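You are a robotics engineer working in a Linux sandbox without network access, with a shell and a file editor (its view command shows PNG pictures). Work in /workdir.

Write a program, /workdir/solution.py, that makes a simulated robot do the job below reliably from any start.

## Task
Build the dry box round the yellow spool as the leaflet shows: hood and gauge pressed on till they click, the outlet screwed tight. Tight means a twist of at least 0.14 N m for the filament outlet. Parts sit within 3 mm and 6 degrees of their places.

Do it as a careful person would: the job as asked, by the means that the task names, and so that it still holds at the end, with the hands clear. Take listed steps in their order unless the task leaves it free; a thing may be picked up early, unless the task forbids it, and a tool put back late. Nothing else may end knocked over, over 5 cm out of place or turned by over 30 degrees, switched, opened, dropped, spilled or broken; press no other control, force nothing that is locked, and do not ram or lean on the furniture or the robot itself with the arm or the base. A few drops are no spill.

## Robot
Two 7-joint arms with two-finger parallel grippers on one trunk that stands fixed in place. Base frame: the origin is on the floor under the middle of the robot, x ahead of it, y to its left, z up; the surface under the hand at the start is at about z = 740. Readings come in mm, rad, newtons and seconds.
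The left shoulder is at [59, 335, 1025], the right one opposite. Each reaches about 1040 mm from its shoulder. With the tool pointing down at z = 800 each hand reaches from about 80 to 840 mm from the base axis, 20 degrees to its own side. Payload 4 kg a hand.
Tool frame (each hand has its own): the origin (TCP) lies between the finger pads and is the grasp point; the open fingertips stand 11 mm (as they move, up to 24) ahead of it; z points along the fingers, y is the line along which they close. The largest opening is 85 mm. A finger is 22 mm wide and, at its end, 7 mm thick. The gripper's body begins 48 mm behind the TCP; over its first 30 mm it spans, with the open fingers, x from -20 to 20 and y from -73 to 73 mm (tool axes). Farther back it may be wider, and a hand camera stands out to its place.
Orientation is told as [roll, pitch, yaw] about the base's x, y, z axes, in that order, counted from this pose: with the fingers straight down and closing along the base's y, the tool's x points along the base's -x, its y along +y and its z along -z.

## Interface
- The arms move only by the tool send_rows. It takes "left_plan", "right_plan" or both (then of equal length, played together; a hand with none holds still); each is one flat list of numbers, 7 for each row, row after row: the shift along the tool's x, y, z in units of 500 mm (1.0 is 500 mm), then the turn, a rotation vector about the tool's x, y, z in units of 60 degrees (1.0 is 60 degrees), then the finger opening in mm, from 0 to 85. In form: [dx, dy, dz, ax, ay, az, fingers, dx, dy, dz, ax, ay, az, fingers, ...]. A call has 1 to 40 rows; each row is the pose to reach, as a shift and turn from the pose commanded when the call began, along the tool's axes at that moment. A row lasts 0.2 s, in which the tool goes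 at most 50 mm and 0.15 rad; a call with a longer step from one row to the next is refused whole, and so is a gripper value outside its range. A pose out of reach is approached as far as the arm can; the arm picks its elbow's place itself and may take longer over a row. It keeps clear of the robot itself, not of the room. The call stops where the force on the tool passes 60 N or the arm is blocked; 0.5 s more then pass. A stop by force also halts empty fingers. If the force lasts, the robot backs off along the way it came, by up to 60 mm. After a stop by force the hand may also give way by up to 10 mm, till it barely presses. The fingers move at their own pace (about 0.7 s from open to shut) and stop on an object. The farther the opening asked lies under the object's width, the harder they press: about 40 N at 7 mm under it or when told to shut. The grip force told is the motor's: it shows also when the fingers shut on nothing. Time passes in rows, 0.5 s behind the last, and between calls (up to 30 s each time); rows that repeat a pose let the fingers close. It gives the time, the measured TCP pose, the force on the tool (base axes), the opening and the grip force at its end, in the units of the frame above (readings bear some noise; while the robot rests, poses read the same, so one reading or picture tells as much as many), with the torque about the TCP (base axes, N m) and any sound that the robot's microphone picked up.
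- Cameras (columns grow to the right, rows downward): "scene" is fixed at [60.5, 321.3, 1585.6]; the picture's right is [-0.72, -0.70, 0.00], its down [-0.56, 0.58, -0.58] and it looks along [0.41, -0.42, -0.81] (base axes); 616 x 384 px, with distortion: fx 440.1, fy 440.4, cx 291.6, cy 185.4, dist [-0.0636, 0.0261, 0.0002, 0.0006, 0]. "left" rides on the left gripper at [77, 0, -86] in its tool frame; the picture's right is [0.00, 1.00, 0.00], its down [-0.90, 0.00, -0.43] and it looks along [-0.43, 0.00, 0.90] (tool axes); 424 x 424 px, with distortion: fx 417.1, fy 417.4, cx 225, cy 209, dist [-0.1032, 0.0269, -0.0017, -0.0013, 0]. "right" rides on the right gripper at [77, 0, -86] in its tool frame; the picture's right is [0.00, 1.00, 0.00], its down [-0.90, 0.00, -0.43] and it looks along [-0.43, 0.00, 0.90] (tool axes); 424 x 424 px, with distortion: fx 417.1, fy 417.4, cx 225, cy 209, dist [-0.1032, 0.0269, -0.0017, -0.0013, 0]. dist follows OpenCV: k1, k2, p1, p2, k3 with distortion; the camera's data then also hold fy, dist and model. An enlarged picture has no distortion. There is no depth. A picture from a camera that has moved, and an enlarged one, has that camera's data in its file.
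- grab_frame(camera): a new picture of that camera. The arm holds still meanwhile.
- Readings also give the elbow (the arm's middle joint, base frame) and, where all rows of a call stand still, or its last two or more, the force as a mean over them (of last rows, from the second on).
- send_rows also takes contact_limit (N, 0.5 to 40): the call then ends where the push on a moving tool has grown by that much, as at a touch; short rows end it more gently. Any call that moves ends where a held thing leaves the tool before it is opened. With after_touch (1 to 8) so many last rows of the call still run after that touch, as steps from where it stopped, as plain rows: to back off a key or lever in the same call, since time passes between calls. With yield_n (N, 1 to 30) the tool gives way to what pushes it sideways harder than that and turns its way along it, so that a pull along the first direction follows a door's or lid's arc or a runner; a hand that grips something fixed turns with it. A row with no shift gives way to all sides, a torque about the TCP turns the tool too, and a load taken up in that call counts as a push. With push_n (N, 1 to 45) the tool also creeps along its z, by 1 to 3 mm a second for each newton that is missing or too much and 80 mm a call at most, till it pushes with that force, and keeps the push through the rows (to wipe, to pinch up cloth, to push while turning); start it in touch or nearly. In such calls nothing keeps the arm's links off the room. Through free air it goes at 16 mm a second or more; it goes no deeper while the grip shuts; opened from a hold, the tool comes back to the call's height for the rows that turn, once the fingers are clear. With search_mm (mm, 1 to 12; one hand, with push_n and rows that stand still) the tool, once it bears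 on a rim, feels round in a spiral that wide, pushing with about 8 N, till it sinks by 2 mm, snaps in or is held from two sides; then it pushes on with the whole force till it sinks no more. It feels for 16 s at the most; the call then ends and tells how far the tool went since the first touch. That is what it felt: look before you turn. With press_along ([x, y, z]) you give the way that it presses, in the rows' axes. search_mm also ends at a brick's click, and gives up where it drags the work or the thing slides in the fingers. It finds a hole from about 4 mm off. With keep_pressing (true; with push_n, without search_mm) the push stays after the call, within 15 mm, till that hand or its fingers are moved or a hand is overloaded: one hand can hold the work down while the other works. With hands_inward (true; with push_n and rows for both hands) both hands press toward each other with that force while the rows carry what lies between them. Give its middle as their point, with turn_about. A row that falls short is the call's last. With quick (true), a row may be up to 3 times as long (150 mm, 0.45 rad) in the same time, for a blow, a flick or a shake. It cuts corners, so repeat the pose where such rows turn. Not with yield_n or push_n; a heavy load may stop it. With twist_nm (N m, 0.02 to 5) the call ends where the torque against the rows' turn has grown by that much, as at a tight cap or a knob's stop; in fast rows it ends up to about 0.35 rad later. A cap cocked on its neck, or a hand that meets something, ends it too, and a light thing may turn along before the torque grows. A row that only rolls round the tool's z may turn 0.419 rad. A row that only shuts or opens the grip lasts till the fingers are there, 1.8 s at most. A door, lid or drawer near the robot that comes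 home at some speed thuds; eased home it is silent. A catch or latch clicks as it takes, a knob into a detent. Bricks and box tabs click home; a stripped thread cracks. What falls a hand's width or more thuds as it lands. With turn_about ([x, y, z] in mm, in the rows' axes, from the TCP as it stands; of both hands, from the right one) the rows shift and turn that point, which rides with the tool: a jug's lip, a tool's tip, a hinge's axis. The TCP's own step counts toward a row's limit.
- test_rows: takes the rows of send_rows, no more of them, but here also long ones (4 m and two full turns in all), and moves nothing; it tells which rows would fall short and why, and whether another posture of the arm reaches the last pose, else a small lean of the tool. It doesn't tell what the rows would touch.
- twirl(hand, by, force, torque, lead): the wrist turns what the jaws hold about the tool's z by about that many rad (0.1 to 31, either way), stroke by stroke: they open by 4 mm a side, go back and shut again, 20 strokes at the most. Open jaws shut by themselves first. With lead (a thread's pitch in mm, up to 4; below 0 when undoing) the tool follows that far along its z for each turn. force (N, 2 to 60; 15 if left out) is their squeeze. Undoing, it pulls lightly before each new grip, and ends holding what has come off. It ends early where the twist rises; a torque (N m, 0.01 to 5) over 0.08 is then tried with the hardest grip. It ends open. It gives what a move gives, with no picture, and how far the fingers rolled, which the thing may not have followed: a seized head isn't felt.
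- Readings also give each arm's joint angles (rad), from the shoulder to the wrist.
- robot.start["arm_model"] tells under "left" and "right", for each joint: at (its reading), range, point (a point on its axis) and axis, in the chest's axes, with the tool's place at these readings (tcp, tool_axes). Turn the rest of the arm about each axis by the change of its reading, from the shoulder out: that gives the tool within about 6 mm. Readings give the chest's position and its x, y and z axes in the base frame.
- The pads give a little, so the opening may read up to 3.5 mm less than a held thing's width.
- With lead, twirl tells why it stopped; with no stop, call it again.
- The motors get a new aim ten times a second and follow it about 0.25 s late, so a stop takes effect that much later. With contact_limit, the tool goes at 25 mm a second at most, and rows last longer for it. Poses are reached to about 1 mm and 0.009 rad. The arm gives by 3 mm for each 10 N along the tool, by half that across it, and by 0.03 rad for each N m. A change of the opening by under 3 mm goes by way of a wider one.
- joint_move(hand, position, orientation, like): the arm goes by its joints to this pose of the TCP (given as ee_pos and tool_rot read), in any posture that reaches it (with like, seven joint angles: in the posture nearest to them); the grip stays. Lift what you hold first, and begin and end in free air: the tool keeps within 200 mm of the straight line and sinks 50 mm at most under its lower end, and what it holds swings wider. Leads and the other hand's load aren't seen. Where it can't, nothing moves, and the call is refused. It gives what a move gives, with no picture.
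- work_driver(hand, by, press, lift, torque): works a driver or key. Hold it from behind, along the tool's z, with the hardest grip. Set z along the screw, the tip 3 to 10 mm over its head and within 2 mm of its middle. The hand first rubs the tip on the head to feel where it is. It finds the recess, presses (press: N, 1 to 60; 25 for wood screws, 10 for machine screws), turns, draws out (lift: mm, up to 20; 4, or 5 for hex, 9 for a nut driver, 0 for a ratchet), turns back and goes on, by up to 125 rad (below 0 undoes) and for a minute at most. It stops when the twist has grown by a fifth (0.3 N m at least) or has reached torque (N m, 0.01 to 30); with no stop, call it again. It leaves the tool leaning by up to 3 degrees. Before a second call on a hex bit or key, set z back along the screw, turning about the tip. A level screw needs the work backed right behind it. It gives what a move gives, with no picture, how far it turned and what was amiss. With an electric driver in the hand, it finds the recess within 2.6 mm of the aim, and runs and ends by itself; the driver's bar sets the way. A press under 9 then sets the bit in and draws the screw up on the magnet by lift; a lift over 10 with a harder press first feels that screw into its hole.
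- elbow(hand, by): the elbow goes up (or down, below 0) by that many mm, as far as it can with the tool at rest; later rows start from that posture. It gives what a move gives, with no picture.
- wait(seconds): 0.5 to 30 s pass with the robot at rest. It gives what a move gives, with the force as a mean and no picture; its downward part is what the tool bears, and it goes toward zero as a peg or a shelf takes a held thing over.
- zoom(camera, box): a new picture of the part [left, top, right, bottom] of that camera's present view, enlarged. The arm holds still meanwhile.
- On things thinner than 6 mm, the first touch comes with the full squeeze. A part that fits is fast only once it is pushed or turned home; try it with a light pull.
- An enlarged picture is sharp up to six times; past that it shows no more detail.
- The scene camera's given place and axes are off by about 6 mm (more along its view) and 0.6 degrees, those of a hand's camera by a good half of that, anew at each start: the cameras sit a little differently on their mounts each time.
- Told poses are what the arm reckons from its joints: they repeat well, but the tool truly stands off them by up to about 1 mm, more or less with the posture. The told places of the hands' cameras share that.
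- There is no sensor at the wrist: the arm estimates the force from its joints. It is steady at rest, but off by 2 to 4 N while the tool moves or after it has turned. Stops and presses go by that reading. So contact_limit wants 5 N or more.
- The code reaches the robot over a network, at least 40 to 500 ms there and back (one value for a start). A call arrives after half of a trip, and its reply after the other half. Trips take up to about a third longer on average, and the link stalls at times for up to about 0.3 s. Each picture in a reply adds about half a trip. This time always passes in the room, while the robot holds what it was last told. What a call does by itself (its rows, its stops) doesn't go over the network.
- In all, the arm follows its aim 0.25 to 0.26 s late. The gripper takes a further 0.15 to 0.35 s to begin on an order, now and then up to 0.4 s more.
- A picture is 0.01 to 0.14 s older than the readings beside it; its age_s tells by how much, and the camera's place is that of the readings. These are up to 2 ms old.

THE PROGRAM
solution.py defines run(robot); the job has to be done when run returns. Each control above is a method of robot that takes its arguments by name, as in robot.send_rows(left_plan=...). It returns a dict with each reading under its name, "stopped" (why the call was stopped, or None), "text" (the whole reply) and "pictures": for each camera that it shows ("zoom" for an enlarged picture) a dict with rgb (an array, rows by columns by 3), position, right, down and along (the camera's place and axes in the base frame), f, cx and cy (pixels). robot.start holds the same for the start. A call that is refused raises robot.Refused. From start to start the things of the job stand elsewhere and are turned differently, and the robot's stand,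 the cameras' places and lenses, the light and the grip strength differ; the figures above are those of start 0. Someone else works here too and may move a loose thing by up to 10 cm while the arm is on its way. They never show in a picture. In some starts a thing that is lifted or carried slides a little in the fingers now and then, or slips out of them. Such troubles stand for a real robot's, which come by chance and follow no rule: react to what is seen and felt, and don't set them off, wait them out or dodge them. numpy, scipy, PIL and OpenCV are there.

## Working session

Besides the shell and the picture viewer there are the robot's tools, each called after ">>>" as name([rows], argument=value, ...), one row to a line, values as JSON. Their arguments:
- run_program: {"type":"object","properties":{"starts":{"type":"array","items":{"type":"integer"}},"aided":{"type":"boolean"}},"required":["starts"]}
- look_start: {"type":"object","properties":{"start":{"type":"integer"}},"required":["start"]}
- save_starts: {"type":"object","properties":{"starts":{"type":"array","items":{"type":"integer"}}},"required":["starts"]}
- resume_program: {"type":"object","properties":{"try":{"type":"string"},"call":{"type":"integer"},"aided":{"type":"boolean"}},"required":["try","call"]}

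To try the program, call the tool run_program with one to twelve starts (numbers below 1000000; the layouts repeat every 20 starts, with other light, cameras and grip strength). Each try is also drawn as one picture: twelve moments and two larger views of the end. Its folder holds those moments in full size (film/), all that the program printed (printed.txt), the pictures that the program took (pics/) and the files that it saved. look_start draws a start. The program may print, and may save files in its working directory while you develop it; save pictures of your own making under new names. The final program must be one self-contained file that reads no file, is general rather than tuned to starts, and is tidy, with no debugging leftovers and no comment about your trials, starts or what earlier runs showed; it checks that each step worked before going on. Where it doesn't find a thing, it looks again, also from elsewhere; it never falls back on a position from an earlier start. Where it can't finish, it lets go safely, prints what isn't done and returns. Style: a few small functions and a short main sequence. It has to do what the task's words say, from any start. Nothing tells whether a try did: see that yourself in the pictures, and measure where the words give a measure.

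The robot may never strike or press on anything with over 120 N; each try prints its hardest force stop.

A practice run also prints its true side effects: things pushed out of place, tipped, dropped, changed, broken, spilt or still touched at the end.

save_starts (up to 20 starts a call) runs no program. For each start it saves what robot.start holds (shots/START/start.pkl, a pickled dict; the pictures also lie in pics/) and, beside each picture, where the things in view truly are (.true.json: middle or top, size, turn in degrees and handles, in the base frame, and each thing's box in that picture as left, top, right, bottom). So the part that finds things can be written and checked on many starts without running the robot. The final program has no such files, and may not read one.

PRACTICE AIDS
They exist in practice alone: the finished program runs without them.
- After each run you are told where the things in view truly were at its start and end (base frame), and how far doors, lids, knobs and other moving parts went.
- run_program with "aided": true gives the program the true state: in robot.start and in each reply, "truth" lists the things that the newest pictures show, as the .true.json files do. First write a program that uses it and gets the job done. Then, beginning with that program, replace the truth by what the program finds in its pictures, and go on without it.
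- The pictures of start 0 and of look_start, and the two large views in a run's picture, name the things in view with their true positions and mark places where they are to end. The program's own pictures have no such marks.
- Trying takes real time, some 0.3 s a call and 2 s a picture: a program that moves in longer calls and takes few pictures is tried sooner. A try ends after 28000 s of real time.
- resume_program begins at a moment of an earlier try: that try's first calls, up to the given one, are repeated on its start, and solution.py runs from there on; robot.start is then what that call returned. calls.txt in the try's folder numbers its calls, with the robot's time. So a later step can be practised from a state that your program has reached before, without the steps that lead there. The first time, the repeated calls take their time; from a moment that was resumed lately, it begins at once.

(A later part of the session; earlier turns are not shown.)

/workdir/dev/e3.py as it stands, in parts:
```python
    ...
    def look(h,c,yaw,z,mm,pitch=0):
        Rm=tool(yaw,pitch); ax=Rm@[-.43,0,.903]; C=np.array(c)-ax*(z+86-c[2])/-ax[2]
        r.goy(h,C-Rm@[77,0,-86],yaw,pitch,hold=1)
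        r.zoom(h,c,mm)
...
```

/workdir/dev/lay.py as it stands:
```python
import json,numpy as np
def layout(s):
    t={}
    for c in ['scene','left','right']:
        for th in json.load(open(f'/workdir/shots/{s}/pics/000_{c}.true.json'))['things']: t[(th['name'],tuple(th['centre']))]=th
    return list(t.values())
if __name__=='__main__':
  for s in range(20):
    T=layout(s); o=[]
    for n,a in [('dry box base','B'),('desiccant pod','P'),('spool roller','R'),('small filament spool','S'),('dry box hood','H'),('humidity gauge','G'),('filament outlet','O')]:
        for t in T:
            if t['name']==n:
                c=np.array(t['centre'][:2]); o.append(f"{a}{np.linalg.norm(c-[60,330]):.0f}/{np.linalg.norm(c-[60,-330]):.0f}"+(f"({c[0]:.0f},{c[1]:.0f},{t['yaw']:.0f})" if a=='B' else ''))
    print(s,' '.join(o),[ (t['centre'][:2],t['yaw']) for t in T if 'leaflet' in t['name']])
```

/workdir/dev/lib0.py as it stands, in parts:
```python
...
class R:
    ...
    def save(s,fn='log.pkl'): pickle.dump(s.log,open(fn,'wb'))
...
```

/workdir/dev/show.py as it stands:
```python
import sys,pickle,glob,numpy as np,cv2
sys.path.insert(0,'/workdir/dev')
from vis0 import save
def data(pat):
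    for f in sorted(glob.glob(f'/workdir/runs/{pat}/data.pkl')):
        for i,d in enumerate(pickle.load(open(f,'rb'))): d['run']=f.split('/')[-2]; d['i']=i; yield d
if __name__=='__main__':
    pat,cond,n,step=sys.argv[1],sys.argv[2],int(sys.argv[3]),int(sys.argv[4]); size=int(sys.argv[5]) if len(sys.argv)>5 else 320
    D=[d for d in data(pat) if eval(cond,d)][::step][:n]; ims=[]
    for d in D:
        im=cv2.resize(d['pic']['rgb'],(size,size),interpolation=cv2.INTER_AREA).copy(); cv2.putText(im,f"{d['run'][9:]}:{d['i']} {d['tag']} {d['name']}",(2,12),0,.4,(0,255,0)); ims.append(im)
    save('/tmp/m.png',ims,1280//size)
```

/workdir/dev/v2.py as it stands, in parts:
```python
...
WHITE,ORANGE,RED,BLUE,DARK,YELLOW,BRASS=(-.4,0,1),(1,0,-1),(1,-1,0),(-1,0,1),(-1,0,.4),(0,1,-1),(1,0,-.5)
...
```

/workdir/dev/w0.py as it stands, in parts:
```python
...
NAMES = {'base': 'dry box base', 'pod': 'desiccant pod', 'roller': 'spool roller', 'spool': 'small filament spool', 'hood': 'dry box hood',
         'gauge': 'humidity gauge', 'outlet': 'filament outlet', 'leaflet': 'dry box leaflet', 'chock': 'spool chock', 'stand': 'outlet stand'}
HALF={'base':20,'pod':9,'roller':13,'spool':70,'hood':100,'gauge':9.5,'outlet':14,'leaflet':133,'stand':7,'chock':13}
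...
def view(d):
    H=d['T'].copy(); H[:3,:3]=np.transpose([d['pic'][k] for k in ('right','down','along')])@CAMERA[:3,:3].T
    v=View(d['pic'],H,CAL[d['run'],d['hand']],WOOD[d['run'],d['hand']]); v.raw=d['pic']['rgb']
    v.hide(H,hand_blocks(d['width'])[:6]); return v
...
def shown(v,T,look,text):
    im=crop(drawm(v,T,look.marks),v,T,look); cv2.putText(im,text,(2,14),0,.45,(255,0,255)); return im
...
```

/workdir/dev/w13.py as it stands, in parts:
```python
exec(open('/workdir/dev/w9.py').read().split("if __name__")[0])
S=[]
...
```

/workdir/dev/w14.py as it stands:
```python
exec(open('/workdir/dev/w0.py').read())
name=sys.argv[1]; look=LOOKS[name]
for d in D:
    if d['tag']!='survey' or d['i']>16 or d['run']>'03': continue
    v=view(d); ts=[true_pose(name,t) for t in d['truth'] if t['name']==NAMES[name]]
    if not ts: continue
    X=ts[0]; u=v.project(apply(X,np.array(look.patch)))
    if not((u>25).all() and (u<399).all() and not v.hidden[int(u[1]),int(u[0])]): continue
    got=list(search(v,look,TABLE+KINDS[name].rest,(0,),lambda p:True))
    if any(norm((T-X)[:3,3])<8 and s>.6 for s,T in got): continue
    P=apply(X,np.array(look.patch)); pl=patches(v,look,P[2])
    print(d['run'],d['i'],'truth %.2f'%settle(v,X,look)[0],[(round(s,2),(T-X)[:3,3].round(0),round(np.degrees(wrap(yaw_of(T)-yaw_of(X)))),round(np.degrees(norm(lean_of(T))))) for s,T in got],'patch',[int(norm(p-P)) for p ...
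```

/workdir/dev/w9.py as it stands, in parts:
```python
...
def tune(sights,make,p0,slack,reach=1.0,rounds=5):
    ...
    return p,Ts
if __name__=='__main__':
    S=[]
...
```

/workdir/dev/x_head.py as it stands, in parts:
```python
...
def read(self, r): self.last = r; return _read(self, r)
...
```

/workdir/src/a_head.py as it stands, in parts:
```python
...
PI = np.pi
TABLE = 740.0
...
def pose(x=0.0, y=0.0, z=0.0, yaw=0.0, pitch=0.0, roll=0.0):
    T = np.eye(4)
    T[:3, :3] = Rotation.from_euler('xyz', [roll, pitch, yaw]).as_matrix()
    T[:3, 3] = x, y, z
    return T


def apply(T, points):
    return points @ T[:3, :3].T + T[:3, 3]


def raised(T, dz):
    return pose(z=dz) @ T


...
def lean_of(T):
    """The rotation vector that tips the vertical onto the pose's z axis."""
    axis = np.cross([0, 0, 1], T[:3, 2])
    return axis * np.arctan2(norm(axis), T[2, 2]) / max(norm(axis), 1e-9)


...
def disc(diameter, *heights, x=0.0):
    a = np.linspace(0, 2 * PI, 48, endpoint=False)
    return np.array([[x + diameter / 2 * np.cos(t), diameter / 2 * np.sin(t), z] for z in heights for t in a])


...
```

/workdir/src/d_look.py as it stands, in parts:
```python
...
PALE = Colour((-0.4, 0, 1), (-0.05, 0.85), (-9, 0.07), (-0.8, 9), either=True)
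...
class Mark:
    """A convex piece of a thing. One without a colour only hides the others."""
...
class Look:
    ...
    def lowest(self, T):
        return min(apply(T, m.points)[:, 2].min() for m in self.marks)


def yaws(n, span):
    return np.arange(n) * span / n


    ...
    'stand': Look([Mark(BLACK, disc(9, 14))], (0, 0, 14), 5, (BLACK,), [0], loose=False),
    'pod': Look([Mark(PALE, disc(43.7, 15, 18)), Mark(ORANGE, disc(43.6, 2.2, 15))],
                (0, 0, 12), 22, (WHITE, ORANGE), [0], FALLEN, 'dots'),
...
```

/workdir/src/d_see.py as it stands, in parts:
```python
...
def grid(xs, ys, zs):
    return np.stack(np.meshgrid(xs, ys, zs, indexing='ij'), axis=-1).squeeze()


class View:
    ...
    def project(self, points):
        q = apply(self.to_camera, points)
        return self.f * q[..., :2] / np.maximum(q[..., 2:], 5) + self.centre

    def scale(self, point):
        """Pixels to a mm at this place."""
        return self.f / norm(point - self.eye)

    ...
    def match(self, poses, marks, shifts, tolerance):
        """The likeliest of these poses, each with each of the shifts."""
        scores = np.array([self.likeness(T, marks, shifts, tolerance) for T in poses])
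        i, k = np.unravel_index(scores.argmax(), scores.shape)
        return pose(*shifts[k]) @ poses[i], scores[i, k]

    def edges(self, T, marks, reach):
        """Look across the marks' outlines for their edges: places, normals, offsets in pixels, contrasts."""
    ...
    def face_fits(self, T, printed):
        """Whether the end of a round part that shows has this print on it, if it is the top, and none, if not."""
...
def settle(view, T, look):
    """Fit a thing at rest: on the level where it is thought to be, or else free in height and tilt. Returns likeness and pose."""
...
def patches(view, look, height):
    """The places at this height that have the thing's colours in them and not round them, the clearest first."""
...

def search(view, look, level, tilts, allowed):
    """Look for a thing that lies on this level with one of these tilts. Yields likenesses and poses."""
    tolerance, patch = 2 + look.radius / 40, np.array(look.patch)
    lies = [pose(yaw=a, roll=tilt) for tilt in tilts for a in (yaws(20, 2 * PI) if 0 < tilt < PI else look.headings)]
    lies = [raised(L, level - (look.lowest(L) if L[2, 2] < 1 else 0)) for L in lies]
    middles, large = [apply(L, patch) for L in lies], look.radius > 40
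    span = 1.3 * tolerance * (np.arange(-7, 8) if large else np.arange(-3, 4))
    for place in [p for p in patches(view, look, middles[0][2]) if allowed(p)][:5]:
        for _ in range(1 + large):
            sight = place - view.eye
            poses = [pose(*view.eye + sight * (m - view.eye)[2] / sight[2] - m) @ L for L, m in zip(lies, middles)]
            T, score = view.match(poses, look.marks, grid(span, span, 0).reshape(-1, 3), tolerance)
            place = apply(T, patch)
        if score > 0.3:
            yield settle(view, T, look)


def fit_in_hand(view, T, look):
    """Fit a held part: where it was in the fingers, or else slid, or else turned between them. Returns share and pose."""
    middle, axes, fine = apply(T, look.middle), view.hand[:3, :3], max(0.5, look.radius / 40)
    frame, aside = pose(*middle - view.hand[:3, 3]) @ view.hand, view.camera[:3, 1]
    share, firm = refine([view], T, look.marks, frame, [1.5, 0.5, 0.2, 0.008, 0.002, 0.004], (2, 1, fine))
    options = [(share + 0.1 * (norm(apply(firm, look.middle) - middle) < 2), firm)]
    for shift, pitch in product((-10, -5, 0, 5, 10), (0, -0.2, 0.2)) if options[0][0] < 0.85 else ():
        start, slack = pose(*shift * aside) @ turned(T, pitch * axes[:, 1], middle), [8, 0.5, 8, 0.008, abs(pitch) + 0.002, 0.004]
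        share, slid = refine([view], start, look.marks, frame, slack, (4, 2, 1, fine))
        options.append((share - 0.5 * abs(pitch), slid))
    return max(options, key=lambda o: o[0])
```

```bash
cd /workdir/dev; cat > w16.py <<'E'
exec(open('/workdir/dev/w0.py').read())
ims=[]
for d in D:
    if d['tag']!='fallen': continue
    v=view(d)
    for name in ('pod','gauge','outlet'):
        ts=[t for t in d['truth'] if t['name']==NAMES[name] and t['tilt']>10]
        if not ts: continue
        t=ts[0]; c=np.array(t['centre']); u=v.project(c); look=LOOKS[name]
        if (u<20).any() or (u>404).any(): continue
        t0=time.time(); near=lambda p:norm((p-c)[:2])<120
        up=sorted(search(v,look,TABLE,(0,),near),key=lambda o:-o[0]); fa=sorted(search(v,look,TABLE,look.tilts,near),key=lambda o:-o[0])
        f=lambda L:[f'{s:.2f} tilt {np.degrees(norm(lean_of(T))):.0f} az {np.degrees(np.arctan2(T[1,2],T[0,2])):.0f} e {apply(T,np.array([0,0,HALF[name]]))-c} low {look.lowest(T)-740:.1f} face {v.face_fits(T,look.face)}' for s,T in L if norm(T[:3,3]-c)<40][:1]
        print(d['run'][9:],d['i'],name,t['tilt'],t['yaw'],'sc %.1f'%v.scale(c),'UP',f(up),'FALL',f(fa),'%.1fs'%(time.time()-t0))
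        b=[o for o in up+fa if norm(o[1][:3,3]-c)<40]
        if b: s,T=max(b,key=lambda o:o[0]); ims.append(shown(v,T,look,f'{d["i"]} {s:.2f}'))
save('/tmp/m.png',[cv2.resize(i,(212,212)) for i in ims[:36]],6)
E
python w16.py
```

```text
12 3 pod 90 -139.0 sc 1.1 UP [] FALL ['0.73 tilt 66 az -54 e [ 1.73 -0.56  0.68] low -0.0 face True'] 0.1s
12 3 outlet 90 43.0 sc 0.9 UP ['0.45 tilt 0 az -128 e [ 7.18 -5.92  1.  ] low -0.0 face True'] FALL ['0.74 tilt 43 az -58 e [ 2.87 -1.57  0.14] low 0.0 face True'] 0.2s
12 4 pod 90 -139.0 sc 5.2 UP [] FALL ['0.74 tilt 93 az -49 e [-0.45  1.75  3.51] low 3.3 face True'] 0.2s
12 5 pod 90 -139.0 sc 1.1 UP [] FALL ['0.79 tilt 90 az -50 e [-0.7   1.76 -0.15] low -0.0 face True'] 0.2s
12 5 outlet 90 43.0 sc 1.0 UP ['0.42 tilt 0 az 4 e [0.86 0.05 1.  ] low -0.0 face True'] FALL ['0.60 tilt 43 az -52 e [-0.26  1.05  0.14] low -0.0 face True'] 0.2s
12 6 pod 90 -139.0 sc 5.0 UP [] FALL ['0.74 tilt 92 az -50 e [-0.39  2.19  3.37] low 3.2 face True'] 0.1s
12 7 pod 90 -139.0 sc 1.1 UP [] FALL ['0.52 tilt 91 az -51 e [-1.88  1.31 -3.63] low -3.7 face True'] 0.1s
12 7 outlet 90 43.0 sc 1.0 UP ['0.42 tilt 0 az -118 e [-2.1   4.38  1.  ] low -0.0 face True'] FALL ['0.80 tilt 90 az 128 e [0.05 0.85 0.05] low -0.0 face True'] 0.2s
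12 8 pod 90 -139.0 sc 4.6 UP [] FALL ['0.57 tilt 90 az 130 e [  9.75 -11.14  -0.15] low 0.0 face True'] 0.1s
12 9 pod 90 -139.0 sc 1.1 UP ['0.16 tilt 0 az -14 e [ -6.66   6.98 -13.  ] low 2.2 face True'] FALL ['0.87 tilt 90 az -49 e [-0.2   1.49 -0.15] low 0.0 face True'] 0.2s
12 9 outlet 90 43.0 sc 1.1 UP ['0.45 tilt 0 az -156 e [ 3.76 -2.96  1.  ] low -0.0 face True'] FALL ['0.73 tilt 95 az 133 e [0.25 0.7  0.48] low -0.0 face True'] 0.2s
12 10 pod 90 -139.0 sc 4.9 UP [] FALL ['0.87 tilt 89 az -49 e [0.96 0.74 4.26] low 4.4 face True'] 0.1s
12 11 pod 90 -139.0 sc 1.1 UP [] FALL ['0.82 tilt 88 az -50 e [0.61 1.45 0.17] low 0.2 face True'] 0.1s
12 11 outlet 90 43.0 sc 1.0 UP ['0.46 tilt 0 az -24 e [ 4.56 -2.48  1.  ] low -0.0 face True'] FALL ['0.82 tilt 85 az -49 e [ 0.66  1.37 -0.16] low -0.6 face True'] 0.2s
12 12 pod 90 -139.0 sc 5.4 UP [] FALL ['0.80 tilt 89 az -50 e [0.37 0.56 4.58] low 4.7 face True'] 0.2s
12 13 pod 90 -139.0 sc 1.0 UP ['0.25 tilt 0 az 174 e [ -0.84   4.58 -13.  ] low 2.2 face True'] FALL ['0.98 tilt 90 az -50 e [ 0.58  1.61 -0.15] low 0.0 face True'] 0.2s
12 13 outlet 90 43.0 sc 1.0 UP [] FALL [] 0.1s
12 14 outlet 90 43.0 sc 5.3 UP [] FALL [] 0.1s
12 15 pod 90 -139.0 sc 1.1 UP [] FALL ['0.79 tilt 91 az -50 e [-0.95  0.76 -2.87] low -2.8 face True'] 0.1s
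12 15 outlet 90 43.0 sc 1.0 UP ['0.43 tilt 0 az 8 e [-2.02  3.12  1.  ] low -0.0 face True'] FALL ['0.78 tilt 90 az 139 e [-0.07  0.29  0.05] low -0.0 face True'] 0.2s
12 16 outlet 90 43.0 sc 4.6 UP ['0.37 tilt 0 az 87 e [-1.74  3.01  1.  ] low -0.0 face True'] FALL ['0.77 tilt 90 az 135 e [0.74 0.17 0.05] low -0.0 face True'] 0.2s
11 3 gauge 90 148.0 sc 1.1 UP ['0.49 tilt 0 az 125 e [ -1.98  -6.29 -13.5 ] low 0.7 face False'] FALL ['0.98 tilt 89 az -122 e [-1.46  0.17  0.71] low 1.2 face True'] 0.1s
11 4 gauge 90 148.0 sc 5.7 UP ['0.32 tilt 0 az 107 e [ -3.02  -7.9  -13.5 ] low 0.7 face False'] FALL ['0.99 tilt 90 az -122 e [-0.89  0.34 -0.45] low -0.0 face True'] 0.4s
11 5 gauge 90 148.0 sc 1.1 UP ['0.45 tilt 0 az 87 e [ -5.45 -11.16 -13.5 ] low 0.7 face False'] FALL ['0.95 tilt 90 az -122 e [-1.16  0.43 -0.45] low -0.0 face True'] 0.1s
11 6 gauge 90 148.0 sc 4.7 UP ['0.26 tilt 0 az 21 e [ -5.5  -11.37 -13.5 ] low 0.7 face False'] FALL ['0.82 tilt 90 az -122 e [-0.71  0.49 -0.45] low -0.0 face True'] 0.2s
11 7 gauge 90 148.0 sc 1.1 UP ['0.49 tilt 0 az 115 e [ -6.42  -9.74 -13.5 ] low 0.7 face False'] FALL ['0.86 tilt 66 az -124 e [-3.28 -3.82 -2.01] low 0.0 face True'] 0.2s
11 8 gauge 90 148.0 sc 4.8 UP ['0.33 tilt 0 az -133 e [ -5.87 -10.76 -13.5 ] low 0.7 face False'] FALL ['0.54 tilt 66 az -124 e [-3.16 -4.46 -2.01] low 0.0 face True'] 0.2s
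11 9 gauge 90 148.0 sc 1.1 UP ['0.52 tilt 0 az 63 e [ -8.38  -8.7  -13.5 ] low 0.7 face False'] FALL ['0.96 tilt 90 az -123 e [-0.3   0.43 -0.45] low -0.0 face True'] 0.1s
11 10 gauge 90 148.0 sc 5.3 UP ['0.34 tilt 0 az 71 e [ -8.84  -9.46 -13.5 ] low 0.7 face False'] FALL ['0.92 tilt 90 az -122 e [-0.52 -0.04 -0.45] low -0.0 face True'] 0.2s
11 11 gauge 90 148.0 sc 1.1 UP ['0.44 tilt 0 az -96 e [ -7.36  -6.13 -13.5 ] low 0.7 face False'] FALL ['0.98 tilt 90 az -122 e [-0.27  0.76 -0.45] low -0.0 face True'] 0.1s
11 12 gauge 90 148.0 sc 4.7 UP ['0.29 tilt 0 az -8 e [ -7.32  -4.72 -13.5 ] low 0.7 face False'] FALL ['0.97 tilt 89 az -122 e [-0.87  0.85 -0.76] low -0.3 face True'] 0.2s
11 13 gauge 90 148.0 sc 1.1 UP ['0.57 tilt 0 az 134 e [ -3.52  -3.83 -13.5 ] low 0.7 face False'] FALL ['0.98 tilt 90 az -122 e [-0.79 -0.12 -0.45] low -0.0 face True'] 0.1s
11 14 gauge 90 148.0 sc 5.0 UP ['0.39 tilt 0 az -24 e [ -3.03  -2.69 -13.5 ] low 0.7 face False'] FALL ['0.99 tilt 90 az -122 e [-1.    0.25 -0.45] low -0.0 face True'] 0.2s
```

View /tmp/m.png

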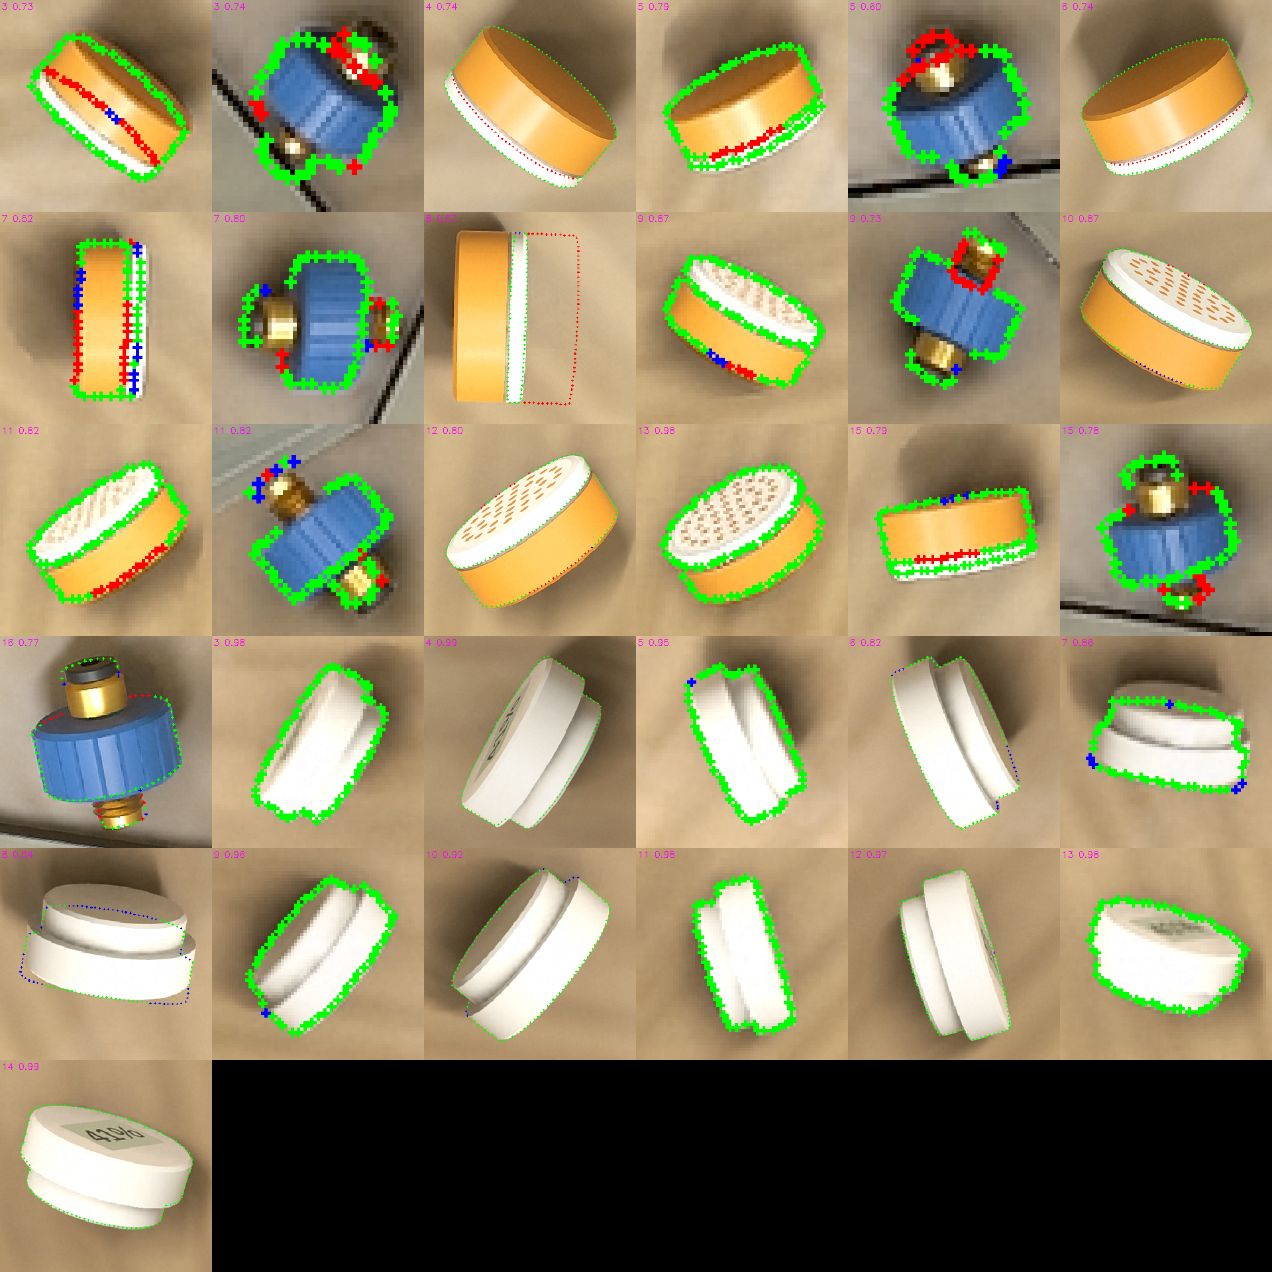

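```bash
cd /workdir/src; python - <<'E'
s=open('d_see.py').read()
old=s[s.index("def search("):s.index("def fit_in_hand")]
new='''def search(view, look, level, tilt, allowed):
    """Look for a thing that lies on this level with this tilt. Yields likenesses and poses."""
    tolerance, patch, large = 2 + look.radius / 40, np.array(look.patch), look.radius > 40
    lies = [pose(yaw=a, roll=tilt) for a in (yaws(20, 2 * PI) if 0 < tilt < PI else look.headings)]
    lies = [raised(L, level - (look.lowest(L) if tilt else 0)) for L in lies]
    middles, span = [apply(L, patch) for L in lies], 1.3 * tolerance * (np.arange(-7, 8) if large else np.arange(-3, 4))
    for place in [p for p in patches(view, look, middles[0][2]) if allowed(p)][:5]:
        for _ in range(1 + large):
            poses = [pose(*place - m) @ L for L, m in zip(lies, middles)]
            T, score = view.match(poses, look.marks, grid(span, span, 0).reshape(-1, 3), tolerance)
            place = apply(T, patch)
        if score > 0.3:
            yield settle(view, T, look)


'''
open('d_see.py','w').write(s.replace(old,new))
E
cd ../dev; sed -i 's/TABLE+KINDS\[name\].rest,(0,),/TABLE+KINDS[name].rest,0,/' w1.py w14.py; sed -i 's/search(v,look,TABLE,(0,),near)/search(v,look,TABLE,0,near)/; s/search(v,look,TABLE,look.tilts,near)/[o for tl in look.tilts for o in search(v,look,TABLE,tl,near)]/' w16.py
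cat > w17.py <<'E'
exec(open('/workdir/dev/w9.py').read().split("if __name__")[0])
S=[]; look=LOOKS['pod']
for d in D:
    if d['tag']=='fallen' and d['run'].startswith('031') and d['i'] in(4,6,10,12):
        v=view(d); t=[t for t in d['truth'] if t['name']==NAMES['pod']][0]; s,T=max(search(v,look,TABLE,PI/2,lambda p:True),key=lambda o:o[0]); sight=apply(T,np.array([0,0,9]))-v.eye
        T=pose(*sight*(762-apply(T,np.array([0,0,9]))[2])/sight[2])@T; S.append((v,T))
make=lambda p:[Mark(PALE,np.r_[disc(p[0],p[1],17.4),disc(p[0]-1.2,18)]),Mark(ORANGE,disc(p[2],p[3],p[4]))]
p,Ts=tune(S,make,[44,14.5,44,0,14],[3,3,1e-3,.05,.05,.05],reach=1.2,rounds=8)
ims=[]
for (v,X),T in list(zip(S,Ts)):
    im=np.ascontiguousarray(v.raw.copy()); pl,n,off,c=v.edges(T,make(p),max(2,.6*v.scale(T[:3,3])))
    for q,cc in zip(v.project(pl)[::2],c[::2]): cv2.circle(im,(int(round(q[0])),int(round(q[1]))),0,(0,255,0) if cc>.03 else (255,0,0),-1)
    ims.append(cv2.resize(im[62:362,62:362],(600,600)))
save('/tmp/m.png',ims,2)
E
python w17.py
```

```text
[43.96 14.43 43.92  0.12 14.07] +- [0.07 0.05 0.07 0.05 0.05] median res 0.032
[43.97 14.36 43.89  0.26 14.1 ] +- [0.11 0.06 0.06 0.05 0.05] median res 0.037
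[43.96 14.26 43.88  0.41 14.11] +- [0.1  0.06 0.06 0.05 0.05] median res 0.042
[43.94 14.16 43.87  0.49 14.08] +- [0.1  0.06 0.06 0.04 0.05] median res 0.046
[43.94 14.14 43.86  0.53 14.05] +- [0.1  0.06 0.06 0.04 0.05] median res 0.034
[43.93 14.14 43.86  0.55 14.03] +- [0.1  0.06 0.06 0.04 0.05] median res 0.033
[43.94 14.16 43.86  0.57 14.03] +- [0.1  0.06 0.06 0.04 0.05] median res 0.033
[43.93 14.17 43.86  0.58 14.02] +- [0.1  0.06 0.06 0.04 0.05] median res 0.034
```

View /tmp/m.png

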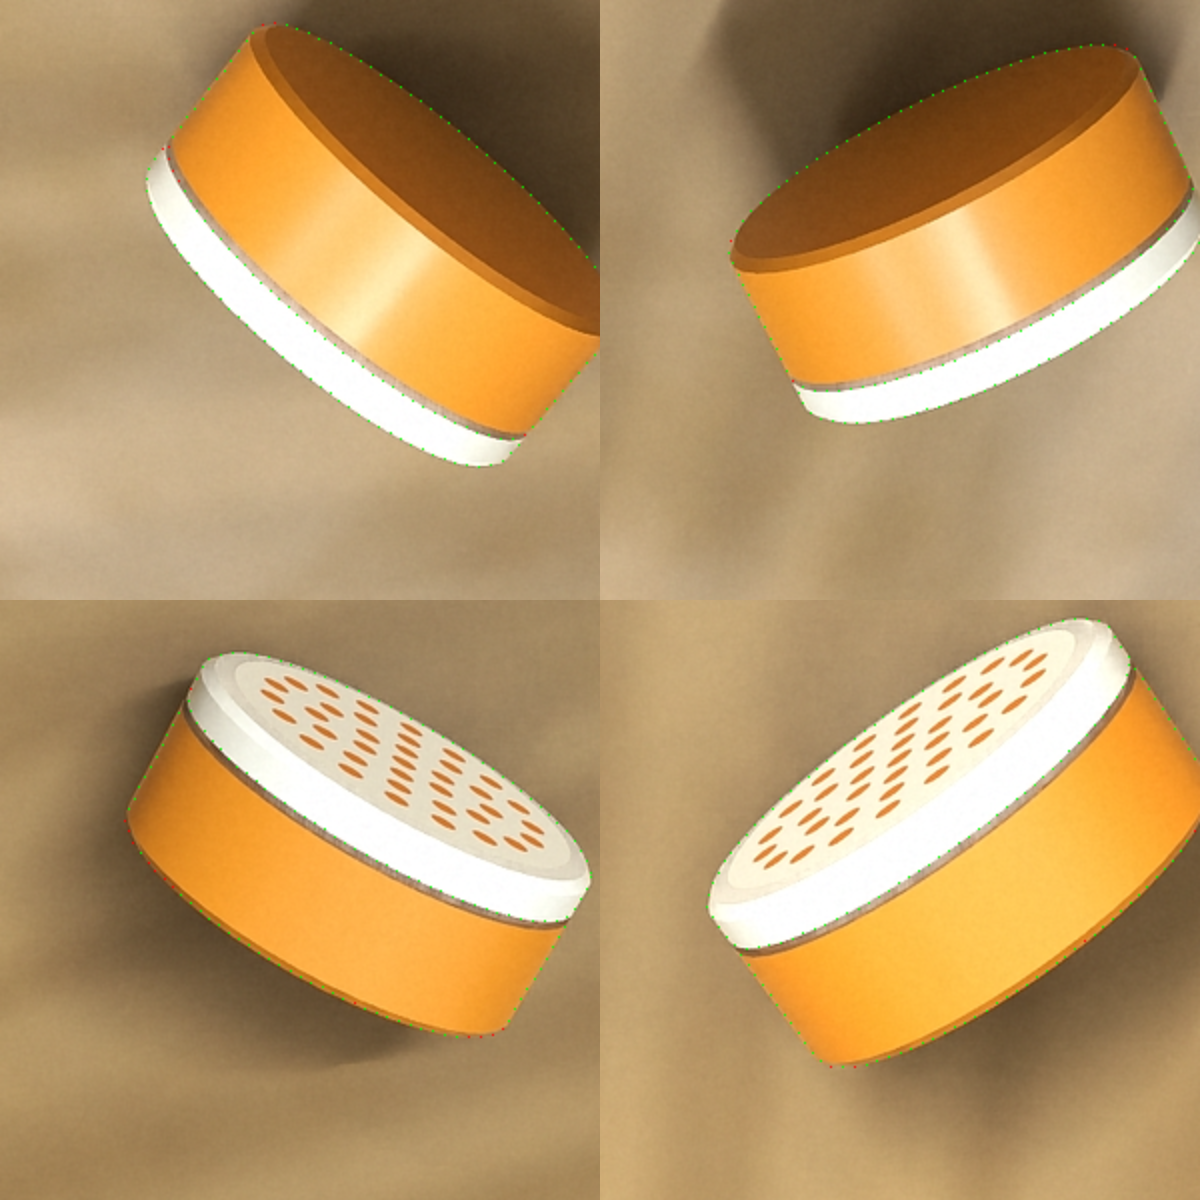

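```bash
cd /workdir/src; python - <<'E'
s=open('d_look.py').read()
s=s.replace("Mark(PALE, disc(43.7, 15, 18)), Mark(ORANGE, disc(43.6, 2.2, 15))","Mark(PALE, np.r_[disc(43.9, 14.1, 17.3), disc(42.6, 18)]), Mark(ORANGE, disc(43.8, 0.6, 14))")
open('d_look.py','w').write(s)
E
cd ../dev; python w10.py pod;  python w16.py | sed 's/UP.*FALL//' | awk '$5!="x"' | cut -c1-110 | grep -v "gauge.*0.9[0-9] tilt"
```

```text
pod 31 [0.77 0.8  0.88 0.92] mean [-0.01 -0.1  -0.19 -0.03] sd [0.46 0.58 0.48 0.03] t 0.31
  slid: min share 0.68 x [ 0.  -0.   0.   0.2 -0.  -0.1 -0.   0.  -0.1 -0.   0.1  0.3  0.1  0.1  0.   0.1] 
     pitch [-0.  -0.  -0.  -0.5 -0.  -0.  -0.  -0.3 -0.  -0.  -0.  -0.4 -0.  -0.  -0.1 -0.2]
12 3 pod 90 -139.0 sc 1.1  ['0.83 tilt 90 az -49 e [ 1.39  0.51 -1.88] low -1.9 face True'] 0.2s
12 3 outlet 90 43.0 sc 0.9  ['0.77 tilt 90 az 137 e [0.54 0.56 0.05] low -0.0 face True'] 0.3s
12 4 pod 90 -139.0 sc 5.2  ['0.80 tilt 91 az -49 e [0.81 0.93 1.09] low 1.1 face True'] 0.4s
12 5 pod 90 -139.0 sc 1.1  ['0.81 tilt 90 az -50 e [ 0.13  0.7  -0.05] low -0.0 face True'] 0.2s
12 5 outlet 90 43.0 sc 1.0  ['0.83 tilt 90 az 137 e [0.2  0.44 0.05] low -0.0 face True'] 0.3s
12 6 pod 90 -139.0 sc 5.0  ['0.81 tilt 90 az -50 e [0.4  0.79 0.81] low 0.8 face True'] 0.4s
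12 7 pod 90 -139.0 sc 1.1  ['0.64 tilt 90 az -50 e [ 0.07  1.03 -0.05] low 0.0 face True'] 0.2s
12 7 outlet 90 43.0 sc 1.0  ['0.82 tilt 90 az 131 e [0.1  0.44 0.05] low -0.0 face True'] 0.3s
12 8 pod 90 -139.0 sc 4.6  ['0.71 tilt 90 az -49 e [ 2.53  2.56 12.12] low 12.2 face True'] 0.2s
12 9 pod 90 -139.0 sc 1.1  ['0.91 tilt 89 az -49 e [-0.3   1.05 -3.28] low -3.3 face True'] 0.3s
12 9 outlet 90 43.0 sc 1.1  ['0.73 tilt 95 az 133 e [0.25 0.7  0.48] low -0.0 face True'] 0.3s
12 10 pod 90 -139.0 sc 4.9  ['0.94 tilt 90 az -49 e [0.47 0.65 1.12] low 1.2 face True'] 0.4s
12 11 pod 90 -139.0 sc 1.1  ['0.83 tilt 90 az -50 e [ 0.92  1.16 -0.05] low 0.0 face True'] 0.2s
12 11 outlet 90 43.0 sc 1.0  ['0.82 tilt 85 az -49 e [ 0.66  1.37 -0.16] low -0.6 face True'] 0.3s
12 12 pod 90 -139.0 sc 5.4  ['0.85 tilt 90 az -49 e [0.63 1.04 1.45] low 1.5 face True'] 0.3s
12 13 pod 90 -139.0 sc 1.0  ['0.97 tilt 90 az -49 e [ 0.18  2.14 -3.47] low -3.4 face True'] 0.3s
12 13 outlet 90 43.0 sc 1.0  [] 0.2s
12 14 outlet 90 43.0 sc 5.3  [] 0.2s
12 15 pod 90 -139.0 sc 1.1  ['0.80 tilt 90 az -50 e [ 0.42  0.33 -0.05] low 0.0 face True'] 0.2s
12 15 outlet 90 43.0 sc 1.0  ['0.78 tilt 90 az 139 e [0.01 0.3  0.05] low -0.0 face True'] 0.3s
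12 16 outlet 90 43.0 sc 4.6  ['0.77 tilt 90 az 135 e [0.74 0.18 0.05] low -0.0 face True'] 0.4s
11 6 gauge 90 148.0 sc 4.7  ['0.83 tilt 75 az -127 e [-1.25 -0.1   0.21] low 1.2 face True'] 0.4s
11 7 gauge 90 148.0 sc 1.1  ['0.81 tilt 90 az -122 e [-0.53  0.65 -0.45] low -0.0 face True'] 0.3s
11 8 gauge 90 148.0 sc 4.8  ['0.82 tilt 91 az -122 e [-0.53 -0.21 -2.01] low -1.7 face True'] 0.4s
```

```bash
cd /workdir/dev; grep -n -A16 "^def calibrate" v1.py v2.py | cut -c1-260; sed -n 45,100p d_see_old.py; cat ../runs/030_start5/log.txt | tail -12 | cut -c1-260; ls ../runs/030_start5; tail -5 ../runs/030_start5/calls.txt | cut -c1-200
```

```text
v1.py:22:def calibrate(views):
v1.py-23-    knuckles=[block(24,12,1,34,0,s*54.5) for s in(-1,1)]+[block(40,32,22,50,0,s*57) for s in(-1,1)]
v1.py-24-    marks=[Mark(apply(inv(CAMERA),pad(s)),(-1,0,.5),[apply(inv(CAMERA),k) for k in knuckles]) for s in(-1,1)]
v1.py-25-    best=None
v1.py-26-    for dx,dy in product((-4,0,4),repeat=2):
v1.py-27-        S=pose(dx,dy); m,share,doubt=refine([(v,v.camera@S) for v in views],marks,[4,4,4,.01,.01,.01],(4,2,1))
v1.py-28-        if best is None or share>best[0]: best=share,S@m
v1.py-29-    m,share,doubt=refine([(v,v.camera@best[1]) for v in views],marks,[4,4,4,.01,.01,.01],(1,.5,.4))
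v1.py-30-    return best[1]@m,share,doubt,marks
v1.py-31-if __name__=='__main__':
v1.py-32-    D=list(data('02[456]*')); CAL={}; ims=[]
v1.py-33-    for run in sorted({d['run'] for d in D}):
v1.py-34-        for h in('left','right'):
v1.py-35-            vs=[View(types.SimpleNamespace(T=d['T'],camera=CAMERA),d['pic']) for d in D if d['run']==run and d['hand']==h and d['tag']=='fingers']
v1.py-36-            t=time.time(); M,share,doubt,marks=calibrate(vs); CAL[run,h]=CAMERA@inv(M); E=inv(M)
v1.py-37-            print(run,h[0],E[:3,3],Rotation.from_matrix(E[:3,:3]).as_rotvec()*1000,round(share,2),doubt*[1,1,1,1e3,1e3,1e3],round(time.time()-t,1))
v1.py-38-            if len(ims)<6: ims.append(drawm(vs[len(ims)],vs[len(ims)].camera@M,marks))
        t = ((end[k] - s) / length[k])[:, None]
        return points[a[k]] * t + points[b[k]] * (1 - t), side[k, ::-1] * [1, -1] / length[k, None]

    def edges(self, T, marks, reach):
        """Look across the marks' outlines for their edges: places, normals, offsets in pixels, contrasts."""
        found = []
        for mark in marks:
            places, normals = self.outline(apply(T, mark.points))
            u, covered = self.project(places), self.hidden.copy()
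            for points in mark.behind:
                paint(covered, self.project(apply(T, points)))
            steps = np.arange(-reach - 1.5, reach + 1.6, 0.5)
            across = u[:, None] + normals[:, None] * steps[:, None]
            values = sample(self.rgb @ np.float32(mark.edge), across)
            fall = np.nan_to_num(values[:, :-4] - values[:, 4:]) * (sample(covered, across[:, 2:-2], 1) < 0.01)
            steps, i = steps[2:-2], np.arange(len(u))
            k = np.clip(np.argmax(fall * np.exp(-(steps / reach) ** 2), axis=1), 1, len(steps) - 2)
            a, b, c = fall[i, k - 1], fall[i, k], fall[i, k + 1]
            offset = steps[k] + 0.25 * np.clip((a - c) / np.minimum(a - 2 * b + c, -1e-6), -3, 3)
            seen = sample(covered, u, 1) < 0.01
            found.append([v[seen] for v in (places, normals, offset, np.maximum(b, 0) * (b > 0.97 * np.maximum(a, c)))])
        return [np.concatenate(v) for v in zip(*found)]


def refine(sights, marks, slack, reaches):
    """Move the marks onto their edges. Each sight is a view and the pose in it of the marks' frame.

    The slack tells how freely that frame may shift along, and turn about, each of its axes. Returns
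    the frame's move, the share of the outlines that lies on edges, and the doubt left in each axis.
    """
    move, state = np.eye(4), np.zeros(6)
    for reach in np.repeat(reaches, 2):
        rows, errors, weights = [], [], []
        for view, T in sights:
            T = T @ move
            radius = max(2.0, reach * view.scale(T[:3, 3] if norm((T - view.camera)[:3, 3]) > 30 else view.hand[:3, 3]))
            places, normals, offsets, contrasts = view.edges(T, marks, radius)
            q = apply(inv(view.camera), places)
            pull = np.c_[normals, -(normals * q[:, :2]).sum(1) / q[:, 2]] * view.f / q[:, 2:] @ view.camera[:3, :3].T @ T[:3, :3]
            rows.append(np.c_[pull, np.cross(apply(inv(T), places), pull)] / radius * 4)
            errors.append(offsets / radius * 4)
            weights.append(contrasts ** 2 / (contrasts ** 2 + FAINT ** 2))
        J, e, w = map(np.concatenate, (rows, errors, weights))
        step = np.zeros(6)
        for _ in range(6):
            W = J.T * (0.2 * w / (1 + (e - J @ step) ** 2) ** 2)
            spread = inv(W @ J + np.diag(1 / np.square(slack)))
            step = spread @ (W @ e - state / np.square(slack))
        state += step
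        move = turned(np.eye(4), state[3:], np.zeros(3))
        move[:3, 3] = state[:3]
    return move, np.sum(w * (abs(e - J @ step) < 2)) / (len(w) + 5), np.sqrt(np.diag(spread))
calls.txt
film
film.png
pics
printed.txt
solution.py
266 521.3 s send_rows
267 521.4 s zoom
268 525.0 s send_rows
269 528.4 s send_rows
270 528.6 s zoomcat: ../runs/030_start5/log.txt: No such file or directory
```

```bash
cd /workdir/runs; grep -h -E "MOVED|shifted|SLID|left the tool|thud|FALLEN" 02[4-7]*/log.txt -H | cut -c1-210 | head -60; ls 026_start1; grep -h "lower" 02[56]*/log.txt | awk '{print $2,$5}' | sort | awk '{a[$1]=a[$1]" "$2} END{for(k in a)print k,a[k]}'
```

```text
025_start0/log.txt:   shifted roller [-6.71445309 10.94356259  0.        ] far
025_start0/log.txt:      193 send_rows ['heard: thud', 'stopped in row 16 (left hand): the held thing left the tool; the commanded pose is now the measured one'] 301.8
025_start0/log.txt:   MOVED gauge [302.0, -308.0, 780.0] [366.0, -313.0, 749.0] 117.0 0 seen at far 309.3
025_start0/log.txt:   shifted gauge [ 63.83297077  -4.28438232 -29.7002835 ] far
025_start13/log.txt:   shifted roller [  0.14444961   0.28198538 -25.70084113] far
025_start3/log.txt:      226 send_rows ['heard: thud', 'stopped in row 21 (left hand): the held thing left the tool; the commanded pose is now the measured one'] 331.9
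025_start3/log.txt:   MOVED outlet [439.0, 316.0, 784.0] [577.0, 57.0, 753.0] -62.0 42 seen at far 339.8
025_start3/log.txt:FALLEN {'name': 'filament outlet', 'centre': [577.0, 57.0, 753.0], 'size': [26.0, 26.0, 28.0], 'yaw': -62.0, 'tilt': 42, 'foot_top_z': [733.0, 773.0]}
026_start11/log.txt:   SLID roller [ 0.2  0.8 -1.5] 90
026_start11/log.txt:   SLID roller [-0.9  0.6  1.7] 90
026_start11/log.txt:   SLID roller [-1.   1.2 -1.3] 90
026_start11/log.txt:      180 send_rows ['heard: thud'] 330.1 [548.2, -56.0, 932.4]
026_start14/log.txt:   SLID roller [-0.3 -0.3 -1.6] 90
026_start14/log.txt:   SLID roller [-0.9  0.7 -1.4] 90
026_start14/log.txt:   SLID roller [-0.2  0.5  2.9] 74
026_start4/log.txt:   MOVED pod [378.0, -250.0, 765.0] [368.0, -50.0, 749.0] 150.0 0 seen at far 69.8
026_start4/log.txt:      163 send_rows ['heard: thud'] 244.1 [545.1, -114.3, 1127.0]
026_start5/log.txt:   SLID roller [ 2.3  0.3 -0.5] 90
026_start8/log.txt:      44 send_rows ['stopped in row 16 (left hand): the held thing left the tool; the commanded pose is now the measured one'] 70.8 [588.1, 1.2, 855.7]
026_start9/log.txt:      71 send_rows ['stopped in row 12 (right hand): the held thing left the tool; the commanded pose is now the measured one'] 113.4 [395.5, -9.0, 862.4]
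calls.txt
data.pkl
film
film.png
log.txt
pics
printed.txt
solution.py
gauge  -0.2 -0.5 -0.6 0.0
pod  -0.3 -0.4 -0.4 0.0 0.0 0.1 0.1 0.4 0.6
spool  -0.2 -0.2 -0.3 0.0 0.1 0.4
roller  -0.5 -0.7 -1.0 0.2 0.2 0.2 0.3 0.4 0.4 0.6 0.7 0.8 0.8 5.6 6.5 8.5 8.8 9.4 9.7
outlet  -0.2 0.1 0.2
hood  -0.2 0.2 0.2 0.4 0.4 8.7
```

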